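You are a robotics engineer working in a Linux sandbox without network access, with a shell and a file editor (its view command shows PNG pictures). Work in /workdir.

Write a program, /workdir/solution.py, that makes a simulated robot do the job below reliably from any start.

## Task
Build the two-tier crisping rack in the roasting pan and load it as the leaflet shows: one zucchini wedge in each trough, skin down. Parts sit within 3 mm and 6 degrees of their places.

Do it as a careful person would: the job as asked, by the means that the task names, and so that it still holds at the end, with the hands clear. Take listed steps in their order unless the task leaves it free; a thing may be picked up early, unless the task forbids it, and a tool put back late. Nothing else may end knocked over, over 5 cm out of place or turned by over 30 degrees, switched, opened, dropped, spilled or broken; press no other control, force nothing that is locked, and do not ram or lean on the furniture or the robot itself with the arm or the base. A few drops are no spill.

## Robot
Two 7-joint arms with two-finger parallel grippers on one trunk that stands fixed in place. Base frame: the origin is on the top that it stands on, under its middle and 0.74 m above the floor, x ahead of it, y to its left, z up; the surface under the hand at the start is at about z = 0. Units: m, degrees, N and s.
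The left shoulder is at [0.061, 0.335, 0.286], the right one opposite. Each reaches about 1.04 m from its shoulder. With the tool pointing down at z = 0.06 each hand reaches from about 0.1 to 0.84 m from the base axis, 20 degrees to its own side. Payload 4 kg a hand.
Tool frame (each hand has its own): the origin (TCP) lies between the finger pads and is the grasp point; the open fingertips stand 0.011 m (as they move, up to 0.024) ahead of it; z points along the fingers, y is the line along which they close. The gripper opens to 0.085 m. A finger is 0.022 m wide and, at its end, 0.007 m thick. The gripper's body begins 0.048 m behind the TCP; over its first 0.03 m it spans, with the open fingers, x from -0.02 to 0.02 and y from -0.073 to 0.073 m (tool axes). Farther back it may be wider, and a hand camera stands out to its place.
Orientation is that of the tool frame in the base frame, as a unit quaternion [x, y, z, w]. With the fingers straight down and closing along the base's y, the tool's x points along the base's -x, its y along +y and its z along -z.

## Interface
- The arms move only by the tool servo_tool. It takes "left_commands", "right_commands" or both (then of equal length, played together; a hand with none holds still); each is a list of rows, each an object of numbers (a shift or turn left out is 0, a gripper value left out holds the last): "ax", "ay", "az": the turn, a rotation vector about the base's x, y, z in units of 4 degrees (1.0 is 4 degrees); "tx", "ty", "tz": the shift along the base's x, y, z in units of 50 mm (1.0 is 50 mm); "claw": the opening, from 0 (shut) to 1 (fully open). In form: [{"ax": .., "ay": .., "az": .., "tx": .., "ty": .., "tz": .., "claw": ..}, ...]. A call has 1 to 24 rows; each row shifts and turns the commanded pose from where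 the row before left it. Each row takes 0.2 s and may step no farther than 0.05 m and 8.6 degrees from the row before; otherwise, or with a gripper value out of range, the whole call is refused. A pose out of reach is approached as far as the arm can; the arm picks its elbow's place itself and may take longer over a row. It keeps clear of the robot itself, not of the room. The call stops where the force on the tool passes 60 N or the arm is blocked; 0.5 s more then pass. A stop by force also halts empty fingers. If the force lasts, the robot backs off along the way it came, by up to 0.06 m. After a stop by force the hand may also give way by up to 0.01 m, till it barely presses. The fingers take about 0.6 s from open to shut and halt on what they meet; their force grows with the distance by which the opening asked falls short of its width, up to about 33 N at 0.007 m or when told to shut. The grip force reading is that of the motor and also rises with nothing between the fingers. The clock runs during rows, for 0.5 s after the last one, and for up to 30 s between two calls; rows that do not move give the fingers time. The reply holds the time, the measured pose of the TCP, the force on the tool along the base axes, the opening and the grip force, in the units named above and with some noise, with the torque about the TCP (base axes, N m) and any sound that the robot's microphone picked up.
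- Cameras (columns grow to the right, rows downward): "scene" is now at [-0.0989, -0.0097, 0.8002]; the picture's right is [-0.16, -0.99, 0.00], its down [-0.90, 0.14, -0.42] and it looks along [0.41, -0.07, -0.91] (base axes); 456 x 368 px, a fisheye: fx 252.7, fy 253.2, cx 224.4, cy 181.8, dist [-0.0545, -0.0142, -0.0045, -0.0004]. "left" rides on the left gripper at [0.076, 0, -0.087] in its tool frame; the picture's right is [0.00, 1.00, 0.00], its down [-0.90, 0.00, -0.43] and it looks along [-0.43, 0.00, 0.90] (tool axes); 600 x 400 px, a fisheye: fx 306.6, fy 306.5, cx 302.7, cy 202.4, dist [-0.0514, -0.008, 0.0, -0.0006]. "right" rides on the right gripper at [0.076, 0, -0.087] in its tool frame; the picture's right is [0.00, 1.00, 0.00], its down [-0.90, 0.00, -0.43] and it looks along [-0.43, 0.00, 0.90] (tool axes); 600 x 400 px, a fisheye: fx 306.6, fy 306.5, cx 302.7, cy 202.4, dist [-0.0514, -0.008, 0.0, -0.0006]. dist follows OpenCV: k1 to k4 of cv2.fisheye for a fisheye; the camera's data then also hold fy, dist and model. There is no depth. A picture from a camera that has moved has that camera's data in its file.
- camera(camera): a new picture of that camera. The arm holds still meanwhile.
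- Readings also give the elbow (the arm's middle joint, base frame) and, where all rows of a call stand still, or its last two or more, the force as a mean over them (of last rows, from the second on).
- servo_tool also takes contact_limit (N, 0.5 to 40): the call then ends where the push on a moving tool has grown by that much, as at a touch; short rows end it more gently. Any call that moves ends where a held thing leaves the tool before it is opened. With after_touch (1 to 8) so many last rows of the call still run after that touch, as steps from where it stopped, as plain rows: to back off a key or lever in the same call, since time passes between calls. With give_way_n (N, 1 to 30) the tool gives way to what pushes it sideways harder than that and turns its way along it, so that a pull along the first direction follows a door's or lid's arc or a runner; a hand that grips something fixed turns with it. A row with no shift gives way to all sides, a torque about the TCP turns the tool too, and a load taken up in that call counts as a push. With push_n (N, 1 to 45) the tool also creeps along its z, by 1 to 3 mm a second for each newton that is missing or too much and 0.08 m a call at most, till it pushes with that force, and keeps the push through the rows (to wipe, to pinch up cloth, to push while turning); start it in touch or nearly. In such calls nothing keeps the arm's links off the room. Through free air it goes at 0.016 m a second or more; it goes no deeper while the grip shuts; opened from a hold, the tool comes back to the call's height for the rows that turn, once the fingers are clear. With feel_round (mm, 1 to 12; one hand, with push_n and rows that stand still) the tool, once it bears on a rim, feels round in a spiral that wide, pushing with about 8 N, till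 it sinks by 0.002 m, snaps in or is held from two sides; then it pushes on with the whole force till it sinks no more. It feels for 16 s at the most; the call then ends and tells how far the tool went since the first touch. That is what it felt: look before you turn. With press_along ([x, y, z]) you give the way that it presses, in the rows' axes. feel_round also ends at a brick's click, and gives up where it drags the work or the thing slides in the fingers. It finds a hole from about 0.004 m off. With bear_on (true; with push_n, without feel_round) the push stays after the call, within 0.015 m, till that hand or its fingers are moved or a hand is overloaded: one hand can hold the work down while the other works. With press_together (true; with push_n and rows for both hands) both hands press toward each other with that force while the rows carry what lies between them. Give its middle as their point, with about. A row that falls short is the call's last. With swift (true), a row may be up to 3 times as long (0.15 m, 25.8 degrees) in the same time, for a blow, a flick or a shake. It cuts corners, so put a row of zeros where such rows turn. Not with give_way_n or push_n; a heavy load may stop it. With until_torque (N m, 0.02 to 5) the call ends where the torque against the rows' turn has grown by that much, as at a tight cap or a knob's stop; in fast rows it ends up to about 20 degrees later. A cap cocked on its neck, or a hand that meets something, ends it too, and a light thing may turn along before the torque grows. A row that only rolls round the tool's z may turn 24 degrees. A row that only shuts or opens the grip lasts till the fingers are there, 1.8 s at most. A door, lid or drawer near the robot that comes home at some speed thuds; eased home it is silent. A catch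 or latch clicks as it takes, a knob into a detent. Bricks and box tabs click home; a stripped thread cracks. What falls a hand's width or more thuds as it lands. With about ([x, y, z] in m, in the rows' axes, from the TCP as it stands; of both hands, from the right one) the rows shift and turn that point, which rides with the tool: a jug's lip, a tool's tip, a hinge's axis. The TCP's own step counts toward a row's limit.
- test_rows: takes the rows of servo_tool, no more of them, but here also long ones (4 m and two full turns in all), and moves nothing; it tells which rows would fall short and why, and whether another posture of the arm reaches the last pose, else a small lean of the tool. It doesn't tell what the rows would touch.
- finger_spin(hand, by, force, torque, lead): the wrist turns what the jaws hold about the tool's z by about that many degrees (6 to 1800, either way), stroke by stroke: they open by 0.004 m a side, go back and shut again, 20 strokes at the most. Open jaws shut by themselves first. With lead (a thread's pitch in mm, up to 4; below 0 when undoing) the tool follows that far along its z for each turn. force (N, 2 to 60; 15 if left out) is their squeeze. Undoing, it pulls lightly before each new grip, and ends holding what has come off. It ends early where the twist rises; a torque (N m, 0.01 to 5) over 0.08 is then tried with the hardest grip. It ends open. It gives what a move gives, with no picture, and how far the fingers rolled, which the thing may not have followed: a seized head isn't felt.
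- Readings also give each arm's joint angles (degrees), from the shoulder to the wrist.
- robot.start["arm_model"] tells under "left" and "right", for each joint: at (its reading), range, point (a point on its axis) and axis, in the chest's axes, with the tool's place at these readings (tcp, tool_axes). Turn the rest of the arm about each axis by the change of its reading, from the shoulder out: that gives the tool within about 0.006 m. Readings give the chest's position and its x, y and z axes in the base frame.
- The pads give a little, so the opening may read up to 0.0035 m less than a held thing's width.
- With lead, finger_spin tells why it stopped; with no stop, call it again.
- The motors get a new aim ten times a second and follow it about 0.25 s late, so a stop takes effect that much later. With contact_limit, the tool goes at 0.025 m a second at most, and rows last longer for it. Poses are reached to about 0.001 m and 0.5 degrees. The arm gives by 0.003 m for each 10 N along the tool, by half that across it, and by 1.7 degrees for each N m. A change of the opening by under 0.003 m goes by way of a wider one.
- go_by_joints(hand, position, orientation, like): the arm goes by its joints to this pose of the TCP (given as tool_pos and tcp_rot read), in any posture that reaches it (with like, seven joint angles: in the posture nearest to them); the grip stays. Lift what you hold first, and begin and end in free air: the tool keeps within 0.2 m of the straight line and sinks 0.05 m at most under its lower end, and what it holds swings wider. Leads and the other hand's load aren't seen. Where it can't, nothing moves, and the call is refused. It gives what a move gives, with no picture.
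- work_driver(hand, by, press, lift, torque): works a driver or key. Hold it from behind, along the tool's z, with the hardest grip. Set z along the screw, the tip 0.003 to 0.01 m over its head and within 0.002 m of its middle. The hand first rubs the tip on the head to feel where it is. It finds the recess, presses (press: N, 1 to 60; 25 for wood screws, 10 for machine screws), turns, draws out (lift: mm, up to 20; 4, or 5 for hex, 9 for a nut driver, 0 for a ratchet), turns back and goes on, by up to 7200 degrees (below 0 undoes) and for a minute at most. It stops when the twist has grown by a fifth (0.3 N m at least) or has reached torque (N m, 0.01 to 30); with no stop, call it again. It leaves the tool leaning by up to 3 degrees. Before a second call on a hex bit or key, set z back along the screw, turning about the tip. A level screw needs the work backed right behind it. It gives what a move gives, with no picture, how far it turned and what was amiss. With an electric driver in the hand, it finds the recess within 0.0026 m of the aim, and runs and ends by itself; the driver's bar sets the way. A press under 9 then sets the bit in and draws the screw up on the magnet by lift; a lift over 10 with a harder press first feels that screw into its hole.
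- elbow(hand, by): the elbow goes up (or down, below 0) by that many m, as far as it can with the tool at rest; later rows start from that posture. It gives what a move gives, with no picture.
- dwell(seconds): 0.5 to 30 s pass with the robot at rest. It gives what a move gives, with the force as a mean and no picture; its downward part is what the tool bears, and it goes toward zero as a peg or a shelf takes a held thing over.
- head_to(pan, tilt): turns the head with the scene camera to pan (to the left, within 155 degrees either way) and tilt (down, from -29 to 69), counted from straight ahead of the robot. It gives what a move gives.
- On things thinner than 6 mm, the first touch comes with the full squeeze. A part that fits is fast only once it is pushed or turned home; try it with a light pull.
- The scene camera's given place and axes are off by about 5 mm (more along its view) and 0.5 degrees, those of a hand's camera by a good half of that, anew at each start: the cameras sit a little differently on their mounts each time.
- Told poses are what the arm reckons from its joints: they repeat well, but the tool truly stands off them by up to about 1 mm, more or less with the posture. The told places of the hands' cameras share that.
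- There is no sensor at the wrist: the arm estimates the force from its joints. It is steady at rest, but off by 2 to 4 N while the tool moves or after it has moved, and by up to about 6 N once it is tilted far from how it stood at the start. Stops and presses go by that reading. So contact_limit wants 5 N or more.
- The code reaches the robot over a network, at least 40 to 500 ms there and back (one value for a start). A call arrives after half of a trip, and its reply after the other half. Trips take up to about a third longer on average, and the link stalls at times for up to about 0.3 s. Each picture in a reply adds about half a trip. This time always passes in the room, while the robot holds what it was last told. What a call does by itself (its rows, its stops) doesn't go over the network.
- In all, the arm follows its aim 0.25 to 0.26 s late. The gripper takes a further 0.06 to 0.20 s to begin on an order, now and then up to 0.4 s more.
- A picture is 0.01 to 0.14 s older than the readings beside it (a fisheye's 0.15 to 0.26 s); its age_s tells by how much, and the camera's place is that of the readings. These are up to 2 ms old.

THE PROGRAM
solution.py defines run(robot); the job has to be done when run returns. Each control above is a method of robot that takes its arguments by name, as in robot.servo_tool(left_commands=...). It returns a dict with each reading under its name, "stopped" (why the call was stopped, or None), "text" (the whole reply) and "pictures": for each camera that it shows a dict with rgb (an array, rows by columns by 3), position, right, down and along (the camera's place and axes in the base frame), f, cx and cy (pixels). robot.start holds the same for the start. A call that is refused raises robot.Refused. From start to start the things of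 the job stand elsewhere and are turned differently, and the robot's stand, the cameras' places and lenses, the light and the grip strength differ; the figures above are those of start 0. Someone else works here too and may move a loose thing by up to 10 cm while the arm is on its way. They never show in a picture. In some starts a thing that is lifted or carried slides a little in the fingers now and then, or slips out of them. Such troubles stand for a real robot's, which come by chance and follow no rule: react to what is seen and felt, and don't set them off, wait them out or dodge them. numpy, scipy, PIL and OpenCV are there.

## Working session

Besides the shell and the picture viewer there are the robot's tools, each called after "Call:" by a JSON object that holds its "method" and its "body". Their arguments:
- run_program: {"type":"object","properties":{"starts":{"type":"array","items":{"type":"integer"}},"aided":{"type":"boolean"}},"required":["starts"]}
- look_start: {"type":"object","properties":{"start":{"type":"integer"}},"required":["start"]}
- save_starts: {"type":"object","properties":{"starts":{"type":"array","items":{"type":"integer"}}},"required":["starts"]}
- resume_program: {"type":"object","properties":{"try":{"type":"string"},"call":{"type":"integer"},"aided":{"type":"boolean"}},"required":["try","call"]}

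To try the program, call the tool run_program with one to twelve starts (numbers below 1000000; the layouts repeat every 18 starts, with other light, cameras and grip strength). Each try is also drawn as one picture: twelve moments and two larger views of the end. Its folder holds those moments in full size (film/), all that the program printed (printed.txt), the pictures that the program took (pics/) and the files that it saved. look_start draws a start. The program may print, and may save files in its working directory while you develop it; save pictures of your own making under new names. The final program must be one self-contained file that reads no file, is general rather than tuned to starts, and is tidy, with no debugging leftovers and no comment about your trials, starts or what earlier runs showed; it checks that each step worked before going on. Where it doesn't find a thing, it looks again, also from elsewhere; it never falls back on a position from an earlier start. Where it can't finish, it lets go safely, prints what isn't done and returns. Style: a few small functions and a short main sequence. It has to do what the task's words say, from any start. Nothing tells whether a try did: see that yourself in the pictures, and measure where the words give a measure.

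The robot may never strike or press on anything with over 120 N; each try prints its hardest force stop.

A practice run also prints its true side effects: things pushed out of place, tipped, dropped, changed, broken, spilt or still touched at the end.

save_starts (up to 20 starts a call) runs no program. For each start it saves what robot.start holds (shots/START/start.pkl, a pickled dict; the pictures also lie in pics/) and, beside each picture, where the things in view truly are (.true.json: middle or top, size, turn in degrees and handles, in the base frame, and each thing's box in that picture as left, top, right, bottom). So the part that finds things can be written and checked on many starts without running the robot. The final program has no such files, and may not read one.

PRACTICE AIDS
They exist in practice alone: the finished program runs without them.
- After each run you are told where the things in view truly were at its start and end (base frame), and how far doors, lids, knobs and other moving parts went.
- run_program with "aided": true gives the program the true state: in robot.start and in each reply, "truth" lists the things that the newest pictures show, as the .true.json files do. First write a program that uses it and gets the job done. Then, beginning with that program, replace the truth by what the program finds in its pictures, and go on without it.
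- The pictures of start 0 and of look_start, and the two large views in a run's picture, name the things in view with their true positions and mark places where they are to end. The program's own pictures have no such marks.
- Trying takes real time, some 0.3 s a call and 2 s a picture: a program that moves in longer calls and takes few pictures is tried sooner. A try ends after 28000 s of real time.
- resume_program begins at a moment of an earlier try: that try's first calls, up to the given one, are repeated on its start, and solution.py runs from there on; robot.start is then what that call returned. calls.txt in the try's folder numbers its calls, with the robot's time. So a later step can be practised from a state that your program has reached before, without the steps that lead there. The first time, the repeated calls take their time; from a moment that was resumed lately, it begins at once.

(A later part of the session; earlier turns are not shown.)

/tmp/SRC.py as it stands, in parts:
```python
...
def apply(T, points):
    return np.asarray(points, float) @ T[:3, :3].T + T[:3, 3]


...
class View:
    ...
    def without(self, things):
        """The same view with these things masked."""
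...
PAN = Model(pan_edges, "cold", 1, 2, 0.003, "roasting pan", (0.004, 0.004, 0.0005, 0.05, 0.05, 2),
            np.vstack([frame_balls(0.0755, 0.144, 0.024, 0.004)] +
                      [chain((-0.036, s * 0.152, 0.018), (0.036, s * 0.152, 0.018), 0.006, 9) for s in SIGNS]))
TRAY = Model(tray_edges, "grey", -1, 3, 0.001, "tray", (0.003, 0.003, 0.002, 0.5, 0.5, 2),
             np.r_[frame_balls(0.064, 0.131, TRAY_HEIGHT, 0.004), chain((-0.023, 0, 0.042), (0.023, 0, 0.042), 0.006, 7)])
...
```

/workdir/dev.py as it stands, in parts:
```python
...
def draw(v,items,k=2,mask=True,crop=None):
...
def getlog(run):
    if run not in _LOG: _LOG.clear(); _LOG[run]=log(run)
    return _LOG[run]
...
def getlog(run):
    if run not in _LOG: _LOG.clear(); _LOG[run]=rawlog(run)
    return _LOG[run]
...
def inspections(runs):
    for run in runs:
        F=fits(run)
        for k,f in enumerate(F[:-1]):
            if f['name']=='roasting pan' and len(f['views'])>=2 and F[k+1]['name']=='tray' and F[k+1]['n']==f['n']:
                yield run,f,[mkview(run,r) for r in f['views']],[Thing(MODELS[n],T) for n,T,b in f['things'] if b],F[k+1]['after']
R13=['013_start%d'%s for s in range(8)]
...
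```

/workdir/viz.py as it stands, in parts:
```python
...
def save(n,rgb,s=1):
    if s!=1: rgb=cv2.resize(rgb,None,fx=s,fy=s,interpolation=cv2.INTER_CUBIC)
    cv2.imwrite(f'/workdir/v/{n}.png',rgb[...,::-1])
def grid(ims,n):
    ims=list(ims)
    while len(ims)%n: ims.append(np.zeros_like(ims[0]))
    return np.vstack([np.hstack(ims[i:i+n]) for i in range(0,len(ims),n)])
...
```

```bash
cd /workdir && cat mk.sh dbg_tail.py rs.py dev.py t31.py t29.py pv.py t27.py; ls; ls runs 2>/dev/null | tail -5
```

```text
#!/bin/bash
cd /workdir; cat src/[a-z]_*.py > solution.py; [ "$1" = final ] || cat dbg_tail.py $1 >> solution.py; python3 -c "import ast;ast.parse(open('solution.py').read())" && wc -l solution.py


# ======== development only
import pickle as _pk, time as _tm, traceback as _tb
_R = None
_N = open('notes.txt', 'w')
def note(*a):
    print('%3d %5.0f' % (_R._n, _R.t), *a, file=_N, flush=True)
class Logged:
    def __init__(s, r):
        s._r = r; s.start = r.start; s.Refused = r.Refused; s._f = open('log.pkl', 'wb'); s._n = 0; s.t = 0; s.truth = []; s._dump('start', {}, r.start)
    def _dump(s, n, kw, o):
        if isinstance(o, dict):
            s.t = o.get('t', s.t)
            if n == 'camera': s.truth = o.get('truth', [])
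            o = dict(o); o['pictures'] = {c: {**p, 'rgb': cv2.imencode('.png', p['rgb'])[1]} for c, p in o.get('pictures', {}).items()}
        _pk.dump((n, kw, o), s._f); s._f.flush()
    def __getattr__(s, n):
        def f(**kw):
            s._n += 1
            try: o = getattr(s._r, n)(**kw)
            except s.Refused as e:
                s._dump(n, kw, str(e)); note('REFUSED', n, str(e)[:90]); raise
            s._dump(n, kw, o); s.latest = o
            if o.get('stopped') and 'contact_limit' not in kw: note('STOP', n, o['stopped'])
            for h in SIDE:
                if h + '_elbow' in o and n in ('servo_tool', 'go_by_joints') and (h + '_commands' in kw or kw.get('hand') == h):
                    T = pose(Rotation.from_quat(o[h + '_tcp_rot']).as_matrix(), o[h + '_tool_pos'])
                    d = np.linalg.norm(arm_at(h, solve_arm(h, T))[1][7, :3] - o[h + '_elbow'])
                    if d > 0.08 and abs(d - s.__dict__.get('_d', 0)) > 0.04: note('elbow off %.2f' % d, h, n, o[h + '_elbow']); s._d = d
            return o
        return f
_TN = {'tray': ('trough tray', 0.024), 'post': ('rack post', 0), 'wedge': ('zucchini wedge', 0.0145), 'roasting pan': ('roasting pan', 0.012)}
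def _vs(thing):
    if thing.model.name not in _TN: return ''
    name, c = _TN[thing.model.name]; p = apply(thing.pose, Z * c)
    ts = [t for t in _R.truth if t['name'] == name]
    if not ts: return ''
    t = min(ts, key=lambda t: np.linalg.norm(p - t['centre']))
    return 'err %s tilt %.0f/%s' % (((p - t['centre']) * 1000).round(1).tolist(), tilt_of(thing.pose), t['tilt'])
def _wrap(owner, name, after):
    g = globals() if owner is None else None
    f = g[name] if g else getattr(owner, name)
    def w(*a, **k):
        r = f(*a, **k); after(r, *a, **k); return r
    if g: g[name] = w
    else: setattr(owner, name, w)
_U = open('fits.pkl', 'wb')
def _update(cell, thing, views, freedom=None, _f=Cell.update):
    before = thing.pose; r = _f(cell, thing, views, freedom)
    d = inv(before) @ thing.pose
    note('  fit', thing.model.name, 'held' if thing.base in cell.arms else '', len(views), '%.2f' % thing.share, 'OK' if r else 'NO', (d[:3, 3] * 1000).round(1).tolist(), rotation_between(np.eye(4), d).round(1).tolist(), _vs(thing))
    _pk.dump(dict(n=_R._n, name=thing.model.name, before=before, after=thing.pose, share=thing.share, ok=r, held=thing.base in cell.arms, freedom=freedom, views=[(v.n, v.camera, v.gain, v.tool, v.opening) for v in views],
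                  things=[(t.model.name, t.pose, bool(t.base)) for t in cell.things]), _U); _U.flush()
    return r
Cell.update = _update
def _snap(arm, _f=Arm.snap):
    p, T, w = _f(arm); p['n'] = _R._n; return p, T, w
Arm.snap = _snap
def _view(r, arm, picture, tool, opening): r.n, r.gain, r.tool, r.opening = picture['n'], arm.gain, tool, opening
_wrap(Arm, 'view', _view)
_wrap(Arm, 'lower', lambda r, arm, T, b: note('  lower gap %.1f' % (r * 1000), 'touch' if arm.stopped else '', 'xy', ((arm.pose - T)[:2, 3] * 1000).round(1).tolist(), _R.latest[arm.hand + '_contact_force']))
_wrap(Arm, 'grip', lambda r, arm, w: w < 0.034 and note('  grip %.3f -> %.4f' % (w, arm.opening), _R.latest[arm.hand + '_grasp_force']))
def _ident(r, cell, views, *a):
    note('found', ' '.join('%s%s%.2f' % (t.model.name[:2], 'L' if tilt_of(t.pose) > 35 else 'S' * t.stuck, t.share) for t in cell.things))
    _pk.dump(dict(n=_R._n, name='survey', views=[(v.n, v.camera, v.gain, v.tool, v.opening) for v in views], edges=(cell.right_edge, cell.left_edge), things=[(t.model.name, t.pose, bool(t.base)) for t in cell.things]), _U); _U.flush()
_wrap(Cell, 'identify', _ident)
def _pick(cell, move, _f=pick_up):
    T = move.turned @ move.grasp
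    note('PICK', move.part.model.name, move.arm.hand, 'cost %.1f' % move.cost, move.part.pose[:3, 3].round(3).tolist(), 'yaw %.0f lean %.0f off %.0f' % (yaw_of(T), tilt_of(move.grasp), apply(move.grasp, Z * 0.023)[0] * 1000), '->', move.seat.name, move.seat.offset[:2, 3].tolist()); return _f(cell, move)
pick_up = _pick
def _push(cell, s, _f=push):
    note('SHOVE', s.part.model.name, s.arm.hand, 'seated' if s.part.base else 'loose', 'open %.3f' % s.grip.opening, s.part.pose[:3, 3].round(3).tolist(), (s.way[:3, 3] * 1000).round(1).tolist(), round(yaw_of(s.way))); return _f(cell, s)
push = _push
def _draw(cell, d, _f=draw_out):
    note('DRAW', d.arm.hand, 'cost %.1f' % d.cost, d.part.pose[:3, 3].round(3).tolist(), 'yaw %.0f lean %.0f helper %.0f' % (yaw_of(d.part.pose), tilt_of(d.grasp), tilt_of(d.pin))); return _f(cell, d)
ACTIONS[Shove], ACTIONS[Draw] = _push, _draw
def _seated(cell, seat, views, _f=check_seated):
    _f(cell, seat, views)
    note('SEATED' if len(views) == 1 else ' insp', seat.name, 'misfit %.2f' % seat.misfit(), (seat.error()[:3, 3] * 1000).round(1).tolist(), rotation_between(np.eye(4), seat.error()).round(1).tolist())
check_seated = _seated
def _back(*a, _f=put_back): note('PUTBACK'); return _f(*a)
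put_back = _back
def _init(s, m): note('TROUBLE', m); Exception.__init__(s, m)
Trouble.__init__ = _init
def run(robot, _f=run):
    global _R
    _R = Logged(robot)
    _f(_R)
    note('END')
import sys,glob,pickle,re,numpy as np
def records(d):
    f=open(d+'/log.pkl','rb')
    while True:
        try: yield pickle.load(f)
        except EOFError: return
def judge(things):
    """things: list of (name, centre, yaw, tilt); errors against the places in the pan"""
    pan=[t for t in things if t[0]=='roasting pan'][-1]; a=np.radians(pan[2]+90); R=np.array([[np.cos(a),np.sin(a)],[-np.sin(a),np.cos(a)]])
    P={'trough tray':[(0,0,28),(0,0,90)],'rack post':[(x,y,43) for x in(-48,48) for y in(-120,120)],'zucchini wedge':[(0,y,z) for z in(26,88) for y in(-87,-36,36,87)]}
    out=[];worst=[0,0]
    for n,ps in P.items():
        for p in ps:
            c=[(np.r_[R@(np.array(t[1][:2])-pan[1][:2]),t[1][2]]*1000-p,t) for t in things if t[0]==n]
            c=[x for x in c if np.linalg.norm(x[0])<14]
            if not c: out.append('%s%s:-'%(n.split()[1][0],list(p))); continue
            e,t=c[-1]; ang=0 if 'post' in n else (t[2]-pan[2]+45)%90-45
            d=np.linalg.norm(e); g=np.hypot(ang,t[3]); worst=[max(worst[0],d),max(worst[1],g)]
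            if d>2.1 or g>3.5: out.append('%s%s:%s y%d t%d'%(n.split()[1][0],list(p),e.round().astype(int).tolist(),ang,t[3]))
    return 'worst %.1f mm %.0f deg '%tuple(worst)+' '.join(out).replace(', ',',')
if __name__=='__main__':
  for d in sorted(glob.glob('/workdir/runs/%s*'%sys.argv[1]),key=lambda d:int(d.split('start')[1].split('_')[0])):
    N=open(d+'/notes.txt').read().splitlines(); st=int(d.split('start')[1].split('_')[0])
    seen=[]
    for n,kw,o in records(d):
        if n=='camera' and isinstance(o,dict): seen+=[(t['name'],t['centre'],t['yaw'],t['tilt']) for t in o.get('truth',[]) if 'yaw' in t]
    print('==',d.split('/')[-1],'L%d'%(st%18),N[-1][:60],'|',open(d+'/printed.txt').read().strip().splitlines()[-1:][0][:60],'|',judge(seen) if seen else '')
    for l in N:
        if re.search('TROUBLE|SHOVE|PUTBACK|REFUSED|TURN|DRAW',l) or ('found' in l and len(l.split())!=21): print('    ',l[:135].replace('the commanded pose is now the measured one',''))
import glob,sys,time,os
_src=''.join(open(f).read() for f in sorted(glob.glob('/workdir/src/[a-z]_*.py')))
open('/tmp/SRC.py','w').write(_src)
exec(compile(_src,'/tmp/SRC.py','exec'))
from viz import *
np.set_printoptions(precision=4,suppress=True,linewidth=170)
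def toolof(o,h): return pose(Rotation.from_quat(o[h+'_tcp_rot']).as_matrix(),o[h+'_tool_pos'])
def shots(run):
    out=[]; 
    for i,(n,kw,o) in enumerate(log(run)):
        if not isinstance(o,dict): continue
        if 'left_tool_pos' in o: last=o
        if n=='camera':
            c=kw['camera']; out.append(dict(i=i,cam=c,pic=o['pictures'][c],tool=None if c=='scene' else toolof(last,c),w=last.get(c+'_grip_width',0.085),truth=o.get('truth',[]),t=last['t']))
    return out
def issurvey(s): return s['tool'] is not None and abs(s['tool'][2,3]-0.25)<0.003 and abs(s['tool'][0,3]-0.3)<0.003
def load(run,only=issurvey,verbose=False):
    S=shots(run); V=[]
    for h in SIDE:
        Sh=[s for s in S if s['cam']==h and issurvey(s)][:8]
        mount,gain,share=calibrate([s['pic'] for s in Sh],inv(Sh[0]['tool'])@camera_pose(Sh[0]['pic']))
        if verbose: print(run,h,len(Sh),(mount[:3,3]*1000).round(1),gain.round(2),round(share,2))
        for s in S:
            if s['cam']==h and only(s):
                v=View(s['pic'],s['tool']@mount,gain); w=min(s['w'],0.0853)
                v.hide(moved(s['tool'],np.r_[finger_balls(w),hand_balls(w)])); v.shot=s; v.tool=s['tool']; v.hand=h; V.append(v)
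    V.sort(key=lambda v:v.shot['i'])
    return V,S
RUNS=sorted([os.path.basename(p) for p in glob.glob('/workdir/runs/00[78]_*')],key=lambda r:int(r.split('start')[1])%18)
def draw(v,items,k=2,mask=True,crop=None):
    im=np.clip(v.colour,0,255).astype(np.uint8)
    if mask: im[...,0]=np.where(v.clear>0,im[...,0],np.minimum(255,im[...,0].astype(int)+50))
    im=cv2.resize(im,None,fx=k,fy=k,interpolation=cv2.INTER_CUBIC)
    for m,T in items:
        e=m.edges(apply(inv(T),v.camera[:3,3])); uv=v.project(apply(T,e[:,:3]))
        for p in uv: cv2.circle(im,tuple(np.round(((p+0.5)*k-0.5)*16).astype(int).tolist()),14,(255,0,255),-1,cv2.LINE_AA,4)
    if crop is not None:
        c=((v.project(np.array(crop[0],float))+0.5)*k).astype(int); r=int(crop[1]*k)
        im=cv2.getRectSubPix(im,(2*r,2*r),(float(c[0]),float(c[1])))
    return im
def truths(S,name):
    d={}
    for s in S:
        if s['tool'] is not None and not issurvey(s): continue
        for t in s['truth']:
            if t['name']==name: d[tuple(t['centre'])]=t
    return list(d.values())
def mosaic(V,area,z,cell=0.001):
    P=plane(area,z,cell); best=np.full(P.shape[:2],-1.0); out=np.zeros(P.shape[:2]+(3,),np.float32)
    for v in V:
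        uv=v.project(P); w=unit(v.camera[:3,3]-P)[...,2]*(sample(v.clear,uv)>0.99); m=w>best
        out[m]=sample(v.colour,uv)[m]; best[m]=w[m]
    return np.clip(out,0,255).astype(np.uint8)[::-1,::-1].copy()
def fits(run):
    f=open(glob.glob(f'/workdir/runs/{run}*/fits.pkl')[0],'rb'); L=[]
    while True:
        try: L.append(pickle.load(f))
        except EOFError: return L
_LOG={}
def getlog(run):
    if run not in _LOG: _LOG.clear(); _LOG[run]=log(run)
    return _LOG[run]
def mkview(run,rec):
    n,cam,gain,tool,w=rec; o=getlog(run)[n][2]; hand,p=list(o['pictures'].items())[0]
    a=Arm.__new__(Arm); a.mount,a.gain=inv(tool)@cam,gain; v=a.view(p,tool,w); v.truth=o.get('truth',[]); v.tool=tool; v.hand=hand; v.n=n; v.w=w; return v
MODELS={m.name:m for m in (PAN,TRAY,POST,WEDGE,PLATTER,LEAFLET,CLOTH)}
def rawlog(run):
    f=open(glob.glob(f'/workdir/runs/{run}*/log.pkl')[0],'rb'); L=[]
    while True:
        try: L.append(pickle.load(f))
        except EOFError: return L
def getlog(run):
    if run not in _LOG: _LOG.clear(); _LOG[run]=rawlog(run)
    return _LOG[run]
def mkview(run,rec):
    n,cam,gain,tool,w=rec; o=getlog(run)[n][2]; hand,p=list(o['pictures'].items())[0]; p={**p,'rgb':cv2.imdecode(p['rgb'],1)}
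    a=Arm.__new__(Arm); a.mount,a.gain=inv(tool)@cam,gain; v=a.view(p,tool,w); v.truth=o.get('truth',[]); v.tool=tool; v.hand=hand; v.n=n; v.w=w; return v
def inspections(runs):
    for run in runs:
        F=fits(run)
        for k,f in enumerate(F[:-1]):
            if f['name']=='roasting pan' and len(f['views'])>=2 and F[k+1]['name']=='tray' and F[k+1]['n']==f['n']:
                yield run,f,[mkview(run,r) for r in f['views']],[Thing(MODELS[n],T) for n,T,b in f['things'] if b],F[k+1]['after']
R13=['013_start%d'%s for s in range(8)]
class FA:
    def __init__(s,h): s.hand=h
def blank():
    c=Cell.__new__(Cell); c.arms=[FA(h) for h in SIDE]; c.failed_picks=[]; c.doubts=[]; c.tours=0
    root=Seat(PAN,'pan'); c.pan=root.part=Thing(PAN,np.eye(4)); c.stages=rack_stages(root); c.seats=sum(c.stages,[]); c.things=[]; return c
def recell(run,n,views=False):
    "the cell as it was known at the last record up to call n"
    F=[f for f in fits(run) if f['n']<=n]; sv=[f for f in F if f['name']=='survey'][-1]; c=blank()
    c.right_edge,c.left_edge=sv['edges']; V=[mkview(run,r) for r in sv['views']]
    area=[(0.03,c.right_edge+0.02),(0.6,c.left_edge-0.02)]
    c.cloth,c.bare=find_cloth(V,area),patches(V,area,'blue',10)
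    th=F[-1]['things']; c.pan.local=th[0][1]; c.things=[c.pan]+[Thing(MODELS[n],T) for n,T,b in th[1:] if n!='cloth']+[c.cloth]
    for seat in c.seats:
        for t,(n,T,b) in zip(c.things,th):
            if b and seat.base.part and not seat.part and t.model is seat.model and not t.base and seat.misfit(t)<3.5: seat.take(t,T)
    return (c,V) if views else c
from dev import *
# changes of the true state, call by call
def changes(run,a,b,names=None):
    L=getlog(run); known=[]
    for i,(n,kw,o) in enumerate(L[:b+1]):
        if not isinstance(o,dict): continue
        h='left' if 'left_commands' in kw or kw.get('hand')=='left' or kw.get('camera')=='left' else 'right'
        now=[(t['name'],tuple(t['centre']),t.get('yaw'),t.get('tilt')) for t in o.get('truth',[]) if 'centre' in t and (names is None or any(x in t['name'] for x in names))]
        new=[t for t in now if not any(k[0]==t[0] and np.linalg.norm(np.subtract(k[1],t[1]))<0.0025 and abs((k[3] or 0)-(t[3] or 0))<3 for k in known)]
        known+=new
        if i>=a and (new or o.get('stopped')): print(i,n[:5],h[0],o.get(h+'_tool_pos',''),o.get(h+'_grip_width',''),(o.get('stopped') or '')[24:60],' '.join('%s%s y%s t%s'%(t[0].split()[-1][:6],list(t[1]),t[2],t[3]) for t in new))
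changes(sys.argv[1],int(sys.argv[2]),int(sys.argv[3]),sys.argv[4:] or None)
from dev import *
def show(run,a,b,name,hand=None,near=None):
    L=getlog(run)
    for i in range(a,b+1):
        n,kw,o=L[i]
        if not isinstance(o,dict): print(i,n,o); continue
        h=hand or ('left' if 'left_commands' in kw or kw.get('hand')=='left' or kw.get('camera')=='left' else 'right')
        ts=[(t['centre'],t.get('yaw'),t.get('tilt')) for t in o.get('truth',[]) if t['name']==name and (near is None or np.hypot(*(np.array(t['centre'][:2])-near))<0.06)]
        rows=kw.get(h+'_commands',[])
        print(i,n[:6],h[0],len(rows),rows[0].get('claw','') if rows else '',o.get(h+'_tool_pos',''),o.get(h+'_grip_width',''),o.get(h+'_contact_force',''),(o.get('stopped') or '')[:30],ts)
if __name__=='__main__':
    show(sys.argv[1],int(sys.argv[2]),int(sys.argv[3]),sys.argv[4],near=None if len(sys.argv)<6 else np.array(eval(sys.argv[5])))
from dev import *
# pv.py run:call ... pictures with the fitted things drawn
ims=[]
for a in sys.argv[1:]:
    run,n=a.split(':'); n=int(n); L=getlog(run)
    while L[n][0]!='camera': n-=1
    F=[f for f in fits(run) if f['n']==n and f['name']!='survey']
    if F: v=mkview(run,[r for f in F for r in f['views'] if r[0]==n][0]); im=draw(v,[(MODELS[f['name']],f['after']) for f in F],k=1,mask=False)
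    else: im=cv2.imdecode(list(L[n][2]['pictures'].values())[0]['rgb'],1); im=cv2.resize(im,(600,400))
    cv2.putText(im,'%s:%d'%(run[-7:],n),(5,15),0,0.5,(255,255,0),1); ims.append(im)
save('a',grid(ims,2))
from dev import *
res={}
for run,f,V,things,tr in inspections(R13):
    for v in V: v.cold=v.colour[...,2]-v.colour[...,0]
    W=[v.without(things) for v in V]; b=f['before']; s=run[9:]
    tp=[t for v in V for t in v.truth if t['name']=='roasting pan'][-1]['centre']
    tt=min([t['centre'] for v in V for t in v.truth if t['name']=='trough tray'],key=lambda c:np.linalg.norm(c-apply(tr,Z*0.024)))
    te=apply(tr,Z*0.024)-tt
    for name,m in (('blue',PAN),('grey',PAN._replace(channel='grey',contrast=4)),('cold',PAN._replace(channel='cold',contrast=2))):
        T,sh=fit(W,m,at_height(b,0),PAN.freedom)
        res.setdefault((s,V[0].hand,bool(tr[2,3]>0.03),name),[]).append(np.r_[(apply(T,Z*0.012)-tp-te)*1000,sh])
keys=sorted({k[:3] for k in res})
for k in keys:
    print(k,len(res[k+('blue',)]),*['| %s %s sd %.1f'%(nm,np.mean(res[k+(nm,)],0).round(1),np.std(res[k+(nm,)],0)[1]) for nm in('blue','grey','cold')])
P.npy
ba0.py
cL0.npy
cR0.npy
cal.pkl
cands.pkl
cands2.pkl
cells.pkl
col.py
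dbg_head.py
dbg_tail.py
dev.py
e1.py
e2.py
ed.py
kin.py
lib0.py
lib1.py
mk.sh
mot0.py
pics
pv.py
rs.py
runs
shots
solution.py
src
src_v1
src_v2
start0
t1.py
t10.py
t11.py
t12.py
t13.py
t14.py
t15.py
t16.py
t17.py
t18.py
t19.py
t2.py
t20.py
t21.py
t22.py
t23.py
t24.py
t25.py
t26.py
t27.py
t28.py
t29.py
t3.py
t30.py
t31.py
t32.py
t4.py
t40.py
t41.py
t42.py
t43.py
t44.py
t45.py
t46.py
t47.py
t48.py
t49.py
t5.py
t50.py
t51.py
t52.py
t53.py
t54.py
t55.py
t56.py
t6.py
t7.py
t8.py
t9.py
v
vis0.py
viz.py
x1.py
x10.py
x11.py
x2.py
x4.py
x5.py
x6.py
x7.py
x8.py
x9.py
xrel.py
030_start8
030_start9
031_start11
031_start7
031_start9
```

```bash
cd /workdir && python3 rs.py 030; grep -n -E "insp (lower|upper)|SHOVE|SEATED (lower|upper)" runs/030_start8/notes.txt | cut -c1-130
```

```text
== 030_start8 L8 1090  1597 END | The rack is built and loaded. | worst 4.1 mm 0 deg t[0,0,28]:[1,2,0] y0 t0 t[0,0,90]:[2,2,0] y0 t0 p[-48,-120,43]:[2,1,0] y0 t0 p[48,-120,43]:[2,2,0] y0 t0 w[0,87,26]:[-2,2,0] y0 t0 w[0,-36,88]:[1,3,0] y0 t0 w[0,36,88]:[2,2,0] y0 t0 w[0,87,88]:[0,4,0] y0 t0
     197   302 TROUBLE the wedge has slid too far in the fingers
     197   302 PUTBACK
     278   427 SHOVE tray right seated open 0.022 [0.319, 0.274, 0.004] [-0.6, -0.7, 0.0] 0
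     308   472 SHOVE tray right seated open 0.022 [0.318, 0.275, 0.004] [0.6, -1.4, 0.0] 0
     338   517 SHOVE wedge left seated open 0.000 [0.324, 0.362, 0.011] [-6.2, 0.0, 0.0] 0
     387   585 TROUBLE the wedge has slid too far in the fingers
     387   585 PUTBACK
     511   761 SHOVE tray right seated open 0.022 [0.319, 0.272, 0.004] [-0.8, -0.7, 0.0] -1
     541   806 SHOVE tray right seated open 0.022 [0.319, 0.271, 0.004] [-0.8, 2.2, 0.0] 0
     571   852 SHOVE tray right seated open 0.022 [0.319, 0.274, 0.004] [-0.4, 0.2, 0.0] 0
     601   896 SHOVE wedge left seated open 0.023 [0.321, 0.363, 0.011] [0.0, 0.0, 0.0] 0
     756  1124 SHOVE tray right seated open 0.022 [0.318, 0.274, 0.004] [-0.2, -2.6, 0.0] 0
     786  1170 SHOVE tray right seated open 0.022 [0.318, 0.272, 0.004] [0.2, -1.2, 0.0] 0
     816  1215 SHOVE tray right seated open 0.022 [0.318, 0.271, 0.004] [0.2, 2.7, 0.0] 0
     1033  1521 SHOVE tray right seated open 0.022 [0.32, 0.273, 0.066] [-0.3, 1.0, 0.0] 0
     1062  1563 SHOVE wedge left seated open 0.000 [0.326, 0.363, 0.073] [-6.2, 0.0, 0.0] 0
== 030_start9 L9 1369  1993 END | Not done: wedge on the upper tray missing. | worst 2.8 mm 1 deg w[0,-87,88]:[-3,-1,0] y-1 t0 w[0,87,88]:[-1,2,0] y0 t0
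     215   353 SHOVE tray left seated open 0.022 [0.336, -0.032, 0.004] [0.2, -1.7, 0.0] 0
     408   674 SHOVE tray right seated open 0.022 [0.336, -0.032, 0.066] [-0.1, 1.8, 0.0] 1
     523   871 SHOVE wedge right loose open 0.016 [0.475, 0.208, -0.0] [0.0, 12.0, 0.0] 0
     580   960 SHOVE tray right seated open 0.022 [0.337, -0.032, 0.065] [-0.2, 1.5, 0.0] 1
     607   993 SHOVE tray right seated open 0.022 [0.337, -0.032, 0.065] [-0.6, 2.1, 0.0] 1
     634  1026 SHOVE tray right seated open 0.022 [0.337, -0.032, 0.065] [-0.5, 1.8, 0.0] 1
     661  1059 SHOVE wedge right seated open 0.023 [0.337, 0.002, 0.074] [0.0, 0.0, 0.0] 0
     688  1090 TROUBLE the wedge on the upper tray is not in its place
     754  1180 found ro0.73 pl0.66 le0.70 tr0.78 we0.89 we0.89 we0.83 we0.85 po0.46 po0.47 po0.41 po0.58 tr0.53 we0.90 we0.88 we0.89 cl0.00
     762  1199 SHOVE tray right seated open 0.022 [0.337, -0.032, 0.065] [-0.3, 1.5, 0.0] 1
     789  1231 SHOVE tray right seated open 0.022 [0.337, -0.032, 0.065] [-0.4, 1.6, 0.0] 1
     816  1263 SHOVE tray right seated open 0.022 [0.337, -0.031, 0.065] [-0.6, 1.6, 0.0] 1
     824  1272 TROUBLE the tray is not where it was
     897  1369 found ro0.62 pl0.72 le0.67 tr0.78 we0.89 we0.89 we0.83 we0.85 po0.46 po0.47 po0.41 po0.58 tr0.32 we0.91 we0.89 we0.90 cl0.00
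     905  1388 SHOVE tray right seated open 0.022 [0.337, -0.031, 0.065] [-0.4, 1.6, 0.0] 1
     932  1421 SHOVE tray right seated open 0.022 [0.337, -0.031, 0.065] [-0.4, 1.5, 0.0] 1
     959  1453 SHOVE tray right seated open 0.022 [0.337, -0.031, 0.065] [-0.6, 1.6, 0.0] 1
     986  1486 TROUBLE no wedge can be taken
     1040  1565 found ro0.62 pl0.67 le0.79 tr0.78 we0.89 we0.89 we0.83 we0.85 po0.46 po0.47 po0.41 po0.58 tr0.49 we0.91 we0.85 we0.90 cl0.00
     1048  1584 SHOVE tray right seated open 0.022 [0.337, -0.031, 0.065] [-0.5, 1.7, 0.0] 1
     1075  1618 SHOVE tray right seated open 0.022 [0.337, -0.031, 0.065] [-0.7, 1.4, 0.0] 1
     1102  1650 SHOVE tray right seated open 0.022 [0.337, -0.032, 0.065] [-0.3, 1.6, 0.0] 1
     1129  1682 SHOVE wedge right seated open 0.023 [0.336, 0.003, 0.074] [0.0, 0.0, 0.0] 0
     1157  1715 SHOVE wedge right seated open 0.000 [0.342, -0.119, 0.074] [-6.0, 0.0, 0.0] 0
     1184  1748 SHOVE wedge right seated open 0.023 [0.335, 0.006, 0.072] [0.0, 0.0, 0.0] 0
     1211  1779 TROUBLE no wedge can be taken
     1277  1868 found ro0.75 pl0.65 le0.78 tr0.78 we0.89 we0.89 we0.83 we0.85 po0.46 po0.47 po0.41 po0.58 tr0.49 we0.91 we0.89 we0.90 cl0.00
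     1285  1888 SHOVE tray right seated open 0.022 [0.337, -0.032, 0.065] [-0.4, 1.6, 0.0] 1
     1312  1920 SHOVE tray right seated open 0.022 [0.337, -0.031, 0.064] [-0.5, 1.8, 0.0] 1
     1339  1952 SHOVE tray right seated open 0.022 [0.337, -0.031, 0.064] [-0.4, 1.7, 0.0] 1
     1366  1984 TROUBLE no wedge can be taken
== 030_start11 L11 1103  1805 END | Not done: wedge on the upper tray missing. | worst 2.9 mm 1 deg p[-48,-120,43]:[1,-2,0] y0 t0 p[-48,120,43]:[0,-2,0] y0 t0 p[48,-120,43]:[2,-2,0] y0 t0 w[0,-87,26]:[0,-3,0] y1 t0 w[0,-36,26]:[0,-2,0] y1 t0 w[0,-87,88]:[2,-2,0] y0 t0 w[0,36,88]:-
     166   278 TROUBLE the fingers landed on something beside the wedge
     232   369 found ro0.67 pl0.48 le0.84 tr0.70 we0.88 we0.86 tr0.66 we0.92 we0.88 we0.87 we0.83 we0.77 po0.61 po0.61 po0.58 po0.47 cl0.00
     254   433 TROUBLE the wedge slipped in the fingers
     320   531 found ro0.73 pl0.53 le0.86 tr0.84 we0.90 we0.88 tr0.64 we0.93 we0.90 we0.86 we0.83 we0.76 po0.65 po0.63 po0.43 po0.41 cl0.00
     396   676 SHOVE wedge right seated open 0.023 [0.313, 0.311, 0.011] [0.0, 0.0, 0.0] 0
     550   936 SHOVE tray right seated open 0.022 [0.324, 0.223, 0.004] [-1.2, -0.5, 0.0] 0
     579   979 SHOVE tray right seated open 0.022 [0.323, 0.22, 0.004] [-0.9, 0.9, 0.0] 0
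     607  1017 SHOVE tray right seated open 0.022 [0.323, 0.22, 0.004] [-1.3, 1.2, 0.0] 0
     757  1259 TROUBLE no wedge can be taken
     817  1348 found ro0.73 pl0.47 le0.84 tr0.72 we0.90 we0.83 we0.86 we0.89 po0.44 po0.37 po0.47 po0.54 tr0.63 we0.88 we0.86 we0.89 cl0.00
     826  1368 SHOVE tray right seated open 0.022 [0.324, 0.221, 0.066] [0.7, 1.5, 0.0] 0
     855  1416 SHOVE tray right seated open 0.022 [0.324, 0.222, 0.066] [0.3, 1.4, 0.0] 0
     884  1465 TROUBLE no wedge can be taken
     949  1556 found ro0.86 pl0.50 le0.78 tr0.72 we0.90 we0.83 we0.86 we0.89 po0.44 po0.37 po0.47 po0.54 tr0.63 we0.87 we0.91 we0.87 cl0.00
     958  1580 TROUBLE no wedge can be taken
     1023  1668 found ro0.90 pl0.53 le0.82 tr0.72 we0.90 we0.83 we0.86 we0.89 po0.44 po0.37 po0.47 po0.54 tr0.62 we0.82 we0.90 we0.87 cl0.00
     1032  1690 TROUBLE no wedge can be taken
     1091  1776 found ro0.78 pl0.49 le0.85 tr0.72 we0.90 we0.83 we0.86 we0.89 po0.44 po0.37 po0.47 po0.54 tr0.62 we0.80 we0.89 we0.87 cl0.00
     1100  1797 TROUBLE no wedge can be taken
== 030_start12 L12 670  1111 END | The rack is built and loaded. | worst 2.3 mm 1 deg w[0,87,26]:[2,1,0] y-1 t0
     224   389 SHOVE tray right seated open 0.022 [0.281, 0.077, 0.004] [-0.2, -2.8, 0.0] 0
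     481   815 TROUBLE the fingers landed on something beside the wedge
     555   927 SHOVE tray right seated open 0.022 [0.281, 0.074, 0.066] [-0.1, 1.6, 0.0] 0
     611  1010 SHOVE wedge left loose open 0.016 [0.205, 0.51, 0.001] [0.0, 30.0, 0.0] 0
== 030_start13 L13 1062  1702 END | The rack is built and loaded. | worst 3.1 mm 1 deg p[-48,-120,43]:[3,-1,0] y0 t0 p[48,-120,43]:[3,0,0] y0 t0 w[0,-87,26]:[2,-1,0] y1 t0
     194   326 TROUBLE the right hand did not get there: stopped in row 8 (right hand): the held thing left the tool; the commanded pose is 
     195   327 PUTBACK
     310   510 SHOVE tray left seated open 0.022 [0.305, -0.027, 0.004] [-0.6, -4.2, 0.0] 0
     339   557 SHOVE tray left seated open 0.022 [0.303, -0.03, 0.004] [1.0, -1.4, 0.0] 0
     367   592 SHOVE tray left seated open 0.022 [0.304, -0.03, 0.004] [0.1, -0.9, 0.0] -1
     395   627 SHOVE wedge left seated open 0.023 [0.305, -0.07, 0.012] [0.0, 0.0, 0.0] 0
     423   662 SHOVE wedge left seated open 0.023 [0.304, -0.064, 0.012] [0.0, 0.0, 0.0] 0
     575   901 SHOVE tray left seated open 0.022 [0.304, -0.03, 0.004] [0.5, -0.6, 0.0] 0
     604   947 SHOVE tray left seated open 0.022 [0.304, -0.03, 0.004] [0.5, -1.0, 0.0] 0
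     632   983 SHOVE tray left seated open 0.022 [0.305, -0.03, 0.003] [-0.1, -0.3, 0.0] -1
     756  1188 SHOVE wedge right loose open 0.016 [0.473, 0.254, -0.0] [0.0, 19.0, 0.0] 0
     805  1279 DRAW right cost 2.9 [0.331, 0.448, 0.015] yaw 85 lean 28 helper 16
     828  1341 TROUBLE the left hand did not get there: it fell short
     830  1344 PUTBACK
     915  1482 SHOVE tray right seated open 0.022 [0.305, -0.032, 0.066] [0.7, 1.8, 0.0] 0
     942  1514 SHOVE tray right seated open 0.022 [0.306, -0.031, 0.066] [-0.5, 1.4, 0.0] 0
     969  1546 SHOVE wedge left seated open 0.000 [0.309, -0.117, 0.075] [6.2, 0.0, 0.0] 0
     997  1591 SHOVE wedge left seated open 0.000 [0.308, -0.118, 0.072] [5.9, 0.0, 0.0] 0
== 030_start14 L14 1198  1774 END | Not done: wedge on the upper tray missing. | worst 3.2 mm 180 deg p[48,120,43]:[1,-1,0] y0 t180 w[0,-87,26]:[-1,-2,0] y0 t0 w[0,-87,88]:[-3,-1,0] y0 t0 w[0,-36,88]:-
      68   108 TROUBLE the tray is not where it was
     165   245 SHOVE tray right seated open 0.022 [0.313, 0.176, 0.004] [-1.8, -0.5, 0.0] 0
     316   458 SHOVE tray right seated open 0.022 [0.31, 0.174, 0.004] [0.1, 3.9, 0.0] 0
     345   498 SHOVE tray right seated open 0.022 [0.312, 0.177, 0.004] [-0.7, -2.2, 0.0] 0
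     388   560 TROUBLE the left hand did not get there: stopped in row 8 (left hand): the held thing left the tool; the commanded pose is no
     600   894 SHOVE tray right seated open 0.022 [0.311, 0.177, 0.004] [-0.2, -1.4, 0.0] 0
     721  1061 SHOVE wedge left loose open 0.016 [0.249, 0.612, -0.001] [0.0, 19.0, 0.0] 0
     769  1135 SHOVE wedge right loose open 0.016 [0.39, 0.451, 0.007] [0.0, -6.0, 0.0] 12
     802  1198 TROUBLE the fingers landed on something beside the wedge
     870  1297 SHOVE tray right seated open 0.022 [0.311, 0.173, 0.066] [1.1, 2.4, 0.0] 0
     910  1351 TROUBLE the right hand did not get there: stopped in row 4 (right hand): the held thing left the tool; the commanded pose is 
     911  1352 PUTBACK
     996  1483 TROUBLE the fingers landed on something beside the wedge
     1076  1591 SHOVE tray right seated open 0.022 [0.312, 0.174, 0.066] [-0.1, 1.1, 0.0] 0
     1114  1642 TROUBLE the fingers landed on something beside the wedge
     1194  1765 TROUBLE the fingers landed on something beside the wedge
15: 81   131 SEATED lower tray misfit 0.55 [0.4, 1.4, -1.0] [0.1, 0.0, 0.1]
18: 91   147  insp lower tray misfit 0.40 [-0.0, -0.8, -1.8] [-0.0, -0.1, 0.0]
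82:278   427  insp lower tray misfit 0.45 [0.6, 0.7, -1.9] [0.0, -0.1, 0.0]
89:278   427 SHOVE tray right seated open 0.022 [0.319, 0.274, 0.004] [-0.6, -0.7, 0.0] 0
99:308   472  insp lower tray misfit 0.66 [-0.6, 1.4, -2.1] [-0.0, -0.1, -0.2]
106:308   472 SHOVE tray right seated open 0.022 [0.318, 0.275, 0.004] [0.6, -1.4, 0.0] 0
116:338   517  insp lower tray misfit 0.42 [0.3, -0.1, -2.3] [-0.1, -0.1, 0.2]
123:338   517 SHOVE wedge left seated open 0.000 [0.324, 0.362, 0.011] [-6.2, 0.0, 0.0] 0
133:366   550  insp lower tray misfit 0.39 [0.4, -0.1, -2.1] [-0.1, -0.1, 0.2]
157:474   713  insp lower tray misfit 0.40 [0.6, 0.4, -1.6] [-0.1, -0.0, 0.2]
182:511   761  insp lower tray misfit 0.70 [0.8, 0.7, -2.0] [-0.1, -0.1, 0.6]
191:511   761 SHOVE tray right seated open 0.022 [0.319, 0.272, 0.004] [-0.8, -0.7, 0.0] -1
201:541   806  insp lower tray misfit 0.87 [0.8, -2.2, -2.1] [-0.0, -0.1, 0.2]
210:541   806 SHOVE tray right seated open 0.022 [0.319, 0.271, 0.004] [-0.8, 2.2, 0.0] 0
220:571   852  insp lower tray misfit 0.45 [0.4, -0.2, -2.4] [-0.0, -0.2, -0.1]
229:571   852 SHOVE tray right seated open 0.022 [0.319, 0.274, 0.004] [-0.4, 0.2, 0.0] 0
239:601   896  insp lower tray misfit 0.40 [0.0, -0.1, -2.3] [-0.0, -0.1, 0.0]
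248:601   896 SHOVE wedge left seated open 0.023 [0.321, 0.363, 0.011] [0.0, 0.0, 0.0] 0
258:629   928  insp lower tray misfit 0.41 [-0.0, 0.2, -2.3] [-0.1, -0.1, 0.1]
334:756  1124  insp lower tray misfit 0.99 [0.2, 2.6, -2.5] [-0.2, -0.2, -0.0]
351:756  1124 SHOVE tray right seated open 0.022 [0.318, 0.274, 0.004] [-0.2, -2.6, 0.0] 0
361:786  1170  insp lower tray misfit 0.60 [-0.2, 1.2, -2.5] [-0.1, 0.0, -0.1]
378:786  1170 SHOVE tray right seated open 0.022 [0.318, 0.272, 0.004] [0.2, -1.2, 0.0] 0
388:816  1215  insp lower tray misfit 1.01 [-0.2, -2.7, -2.7] [-0.1, 0.1, -0.0]
405:816  1215 SHOVE tray right seated open 0.022 [0.318, 0.271, 0.004] [0.2, 2.7, 0.0] 0
415:846  1260  insp lower tray misfit 0.52 [0.7, 0.0, -2.7] [-0.0, 0.2, -0.0]
434:855  1270  insp lower tray misfit 0.58 [0.8, 0.3, -2.7] [-0.0, 0.2, -0.1]
453:864  1280  insp lower tray misfit 1.26 [0.7, 3.4, -2.8] [-0.0, 0.2, -0.2]
472:873  1290  insp lower tray misfit 0.69 [1.0, 1.0, -3.0] [-0.1, 0.2, 0.0]
502:902  1332 SEATED upper tray misfit 0.55 [0.1, 1.6, 0.8] [0.1, -0.1, 0.0]
505:912  1347  insp upper tray misfit 0.34 [0.5, 0.8, 0.7] [0.0, -0.2, -0.1]
569:1033  1521  insp upper tray misfit 0.46 [0.3, -1.0, 1.3] [0.1, -0.3, -0.2]
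578:1033  1521 SHOVE tray right seated open 0.022 [0.32, 0.273, 0.066] [-0.3, 1.0, 0.0] 0
588:1062  1563  insp upper tray misfit 0.24 [0.1, -0.2, 1.1] [0.0, -0.4, -0.2]
597:1062  1563 SHOVE wedge left seated open 0.000 [0.326, 0.363, 0.073] [-6.2, 0.0, 0.0] 0
607:1089  1593  insp upper tray misfit 0.31 [0.2, 0.5, 1.1] [-0.0, -0.4, -0.2]
```

```bash
cd /workdir && cat viz.py | head -40; cat > t60.py <<'E'
from dev import *
run=sys.argv[1]; ims=[]
for r,f,V,things,tr in inspections([run]):
    if f['n'] in map(int,sys.argv[2:]):
        print(f['n'],f['before'][:3,3],f['after'][:3,3],f['share'],tr[:3,3],[t['centre'] for t in V[0].truth if t['name']=='roasting pan'])
        for v in V:
            ims.append(draw(v.without(things),[(PAN,f['after']),(TRAY,tr)],k=1.3))
save('a',grid(ims,2))
E
python3 t60.py 030_start8 855 864
```

```text
import pickle, cv2, numpy as np, json, glob
def st(i): return pickle.load(open(f'/workdir/shots/{i}/start.pkl','rb'))
def tru(i,c='scene'): return json.load(open(f'/workdir/shots/{i}/pics/000_{c}.true.json'))['things']
def save(n,rgb,s=1):
    if s!=1: rgb=cv2.resize(rgb,None,fx=s,fy=s,interpolation=cv2.INTER_CUBIC)
    cv2.imwrite(f'/workdir/v/{n}.png',rgb[...,::-1])
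def grid(ims,n):
    ims=list(ims)
    while len(ims)%n: ims.append(np.zeros_like(ims[0]))
    return np.vstack([np.hstack(ims[i:i+n]) for i in range(0,len(ims),n)])
def pk(run,name):
    o=pickle.load(open(glob.glob(f'/workdir/runs/{run}*/c_{name}.pkl')[0],'rb')); return list(o['pictures'].values())[0]
def fl(p): return p['rgb'][::-1,::-1].copy()
def log(run):
    f=open(glob.glob(f'/workdir/runs/{run}*/log.pkl')[0],'rb'); L=[]
    while True:
        try: n,kw,o=pickle.load(f)
        except EOFError: return L
        if isinstance(o,dict):
            for p in o['pictures'].values(): p['rgb']=cv2.imdecode(p['rgb'],1)
        L.append((n,kw,o))
855 [0.3185 0.2737 0.0023] [0.3181 0.2738 0.0022] 0.6927894800901413 [0.3189 0.2741 0.0035] [[0.318, 0.272, 0.012]]
864 [0.3181 0.2738 0.0022] [0.3182 0.2711 0.0022] 0.7073016541727474 [0.319  0.2744 0.0034] [[0.318, 0.272, 0.012]]
```

View /workdir/v/a.png

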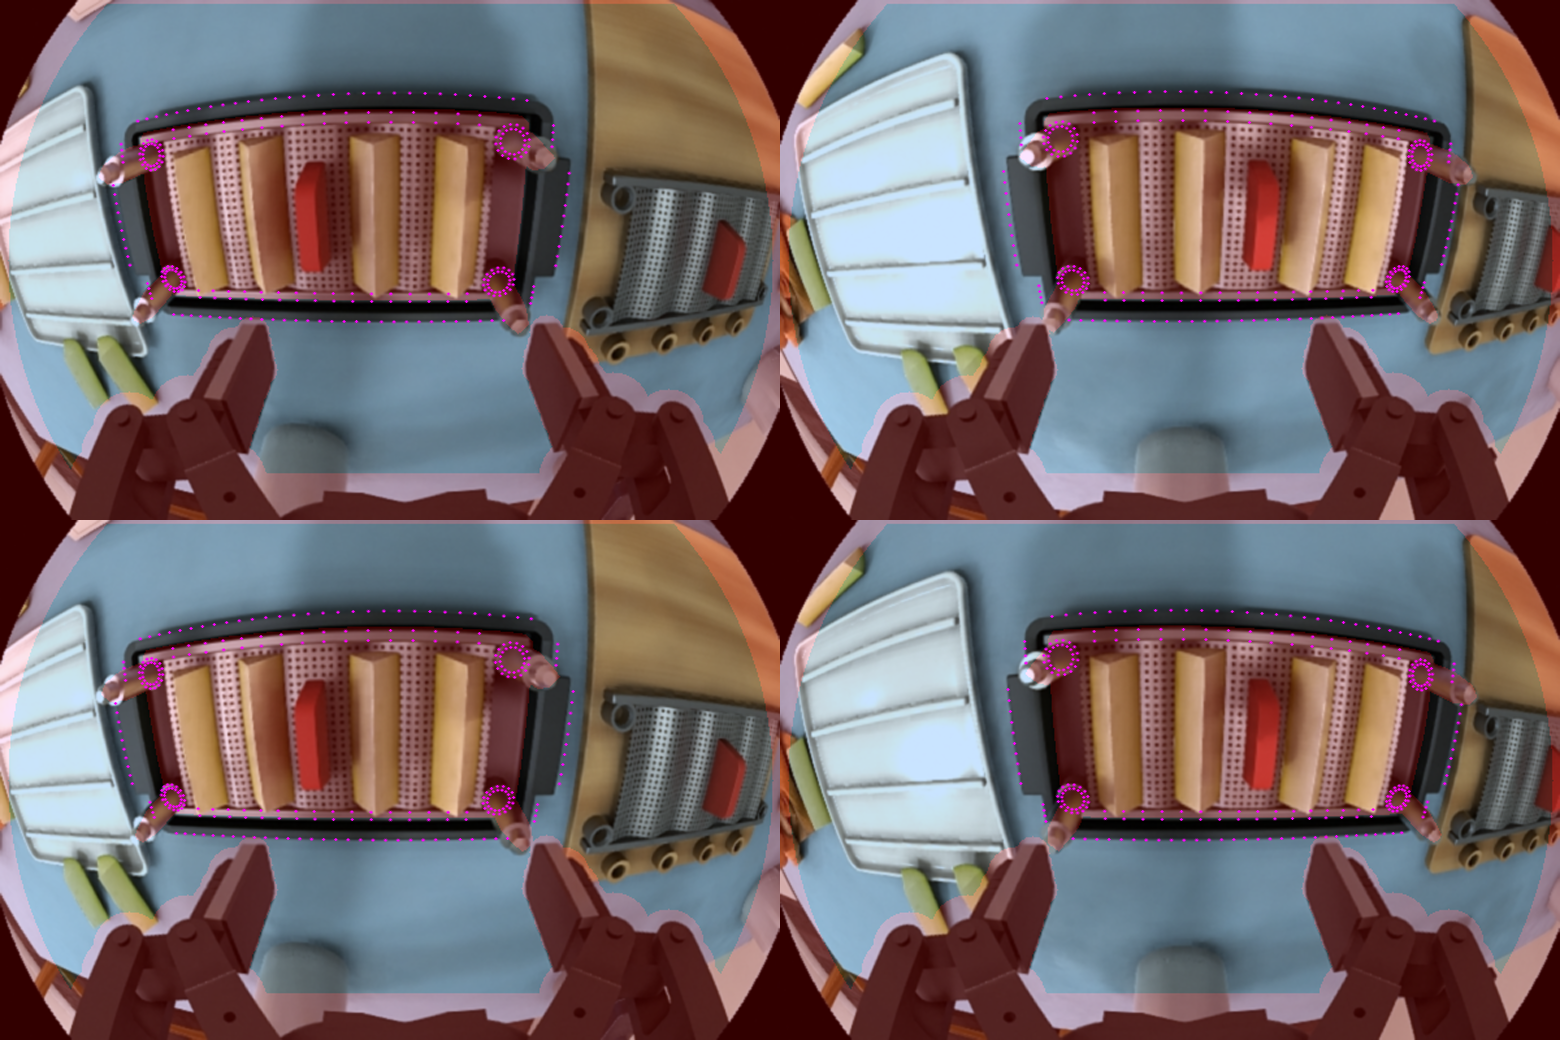

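```bash
cd /workdir && ls runs | grep -E "^0(13|2[0-9]|30)" | tr '\n' ' '; cat > t61.py <<'E'
from dev import *
# cache of inspections: few per run
out=[]
for run in R13+[os.path.basename(p) for p in sorted(glob.glob('runs/030_*'))]:
    I=list(inspections([run])); k=max(1,len(I)//5)
    for r,f,V,things,tr in I[::k]:
        L=getlog(run); recs=f['views']
        tp=[t for v in V for t in v.truth if t['name']=='roasting pan'][-1]
        tt=min([t for v in V for t in v.truth if t['name']=='trough tray'],key=lambda t:np.linalg.norm(t['centre']-apply(tr,Z*0.024)))
        out.append(dict(run=run,n=f['n'],recs=recs,pics=[list(L[r[0]][2]['pictures'].items())[0] for r in recs],things=[(t.model.name,t.pose) for t in things],pan=f['after'],tray=tr,tp=tp,tt=tt,truth=V[0].truth+V[1].truth))
pickle.dump(out,open('insp.pkl','wb')); print(len(out))
E
time python3 t61.py; ls -la insp.pkl
```

```text
013_start0 013_start1 013_start2 013_start3 013_start4 013_start5 013_start6 013_start7 020_start10 020_start13 020_start5 021_start10 022_start5 023_start5 024_start5 025_start5 026_start5 027_start10 027_start5 028_start10 028_start5 029_start0 029_start13 029_start5 030_start11 030_start12 030_start13 030_start14 030_start8 030_start9 87
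-rw-r--r-- 1 agent agent 64976077 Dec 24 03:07 insp.pkl
real	0m8.812s
user	0m7.050s
sys	0m1.917s
```

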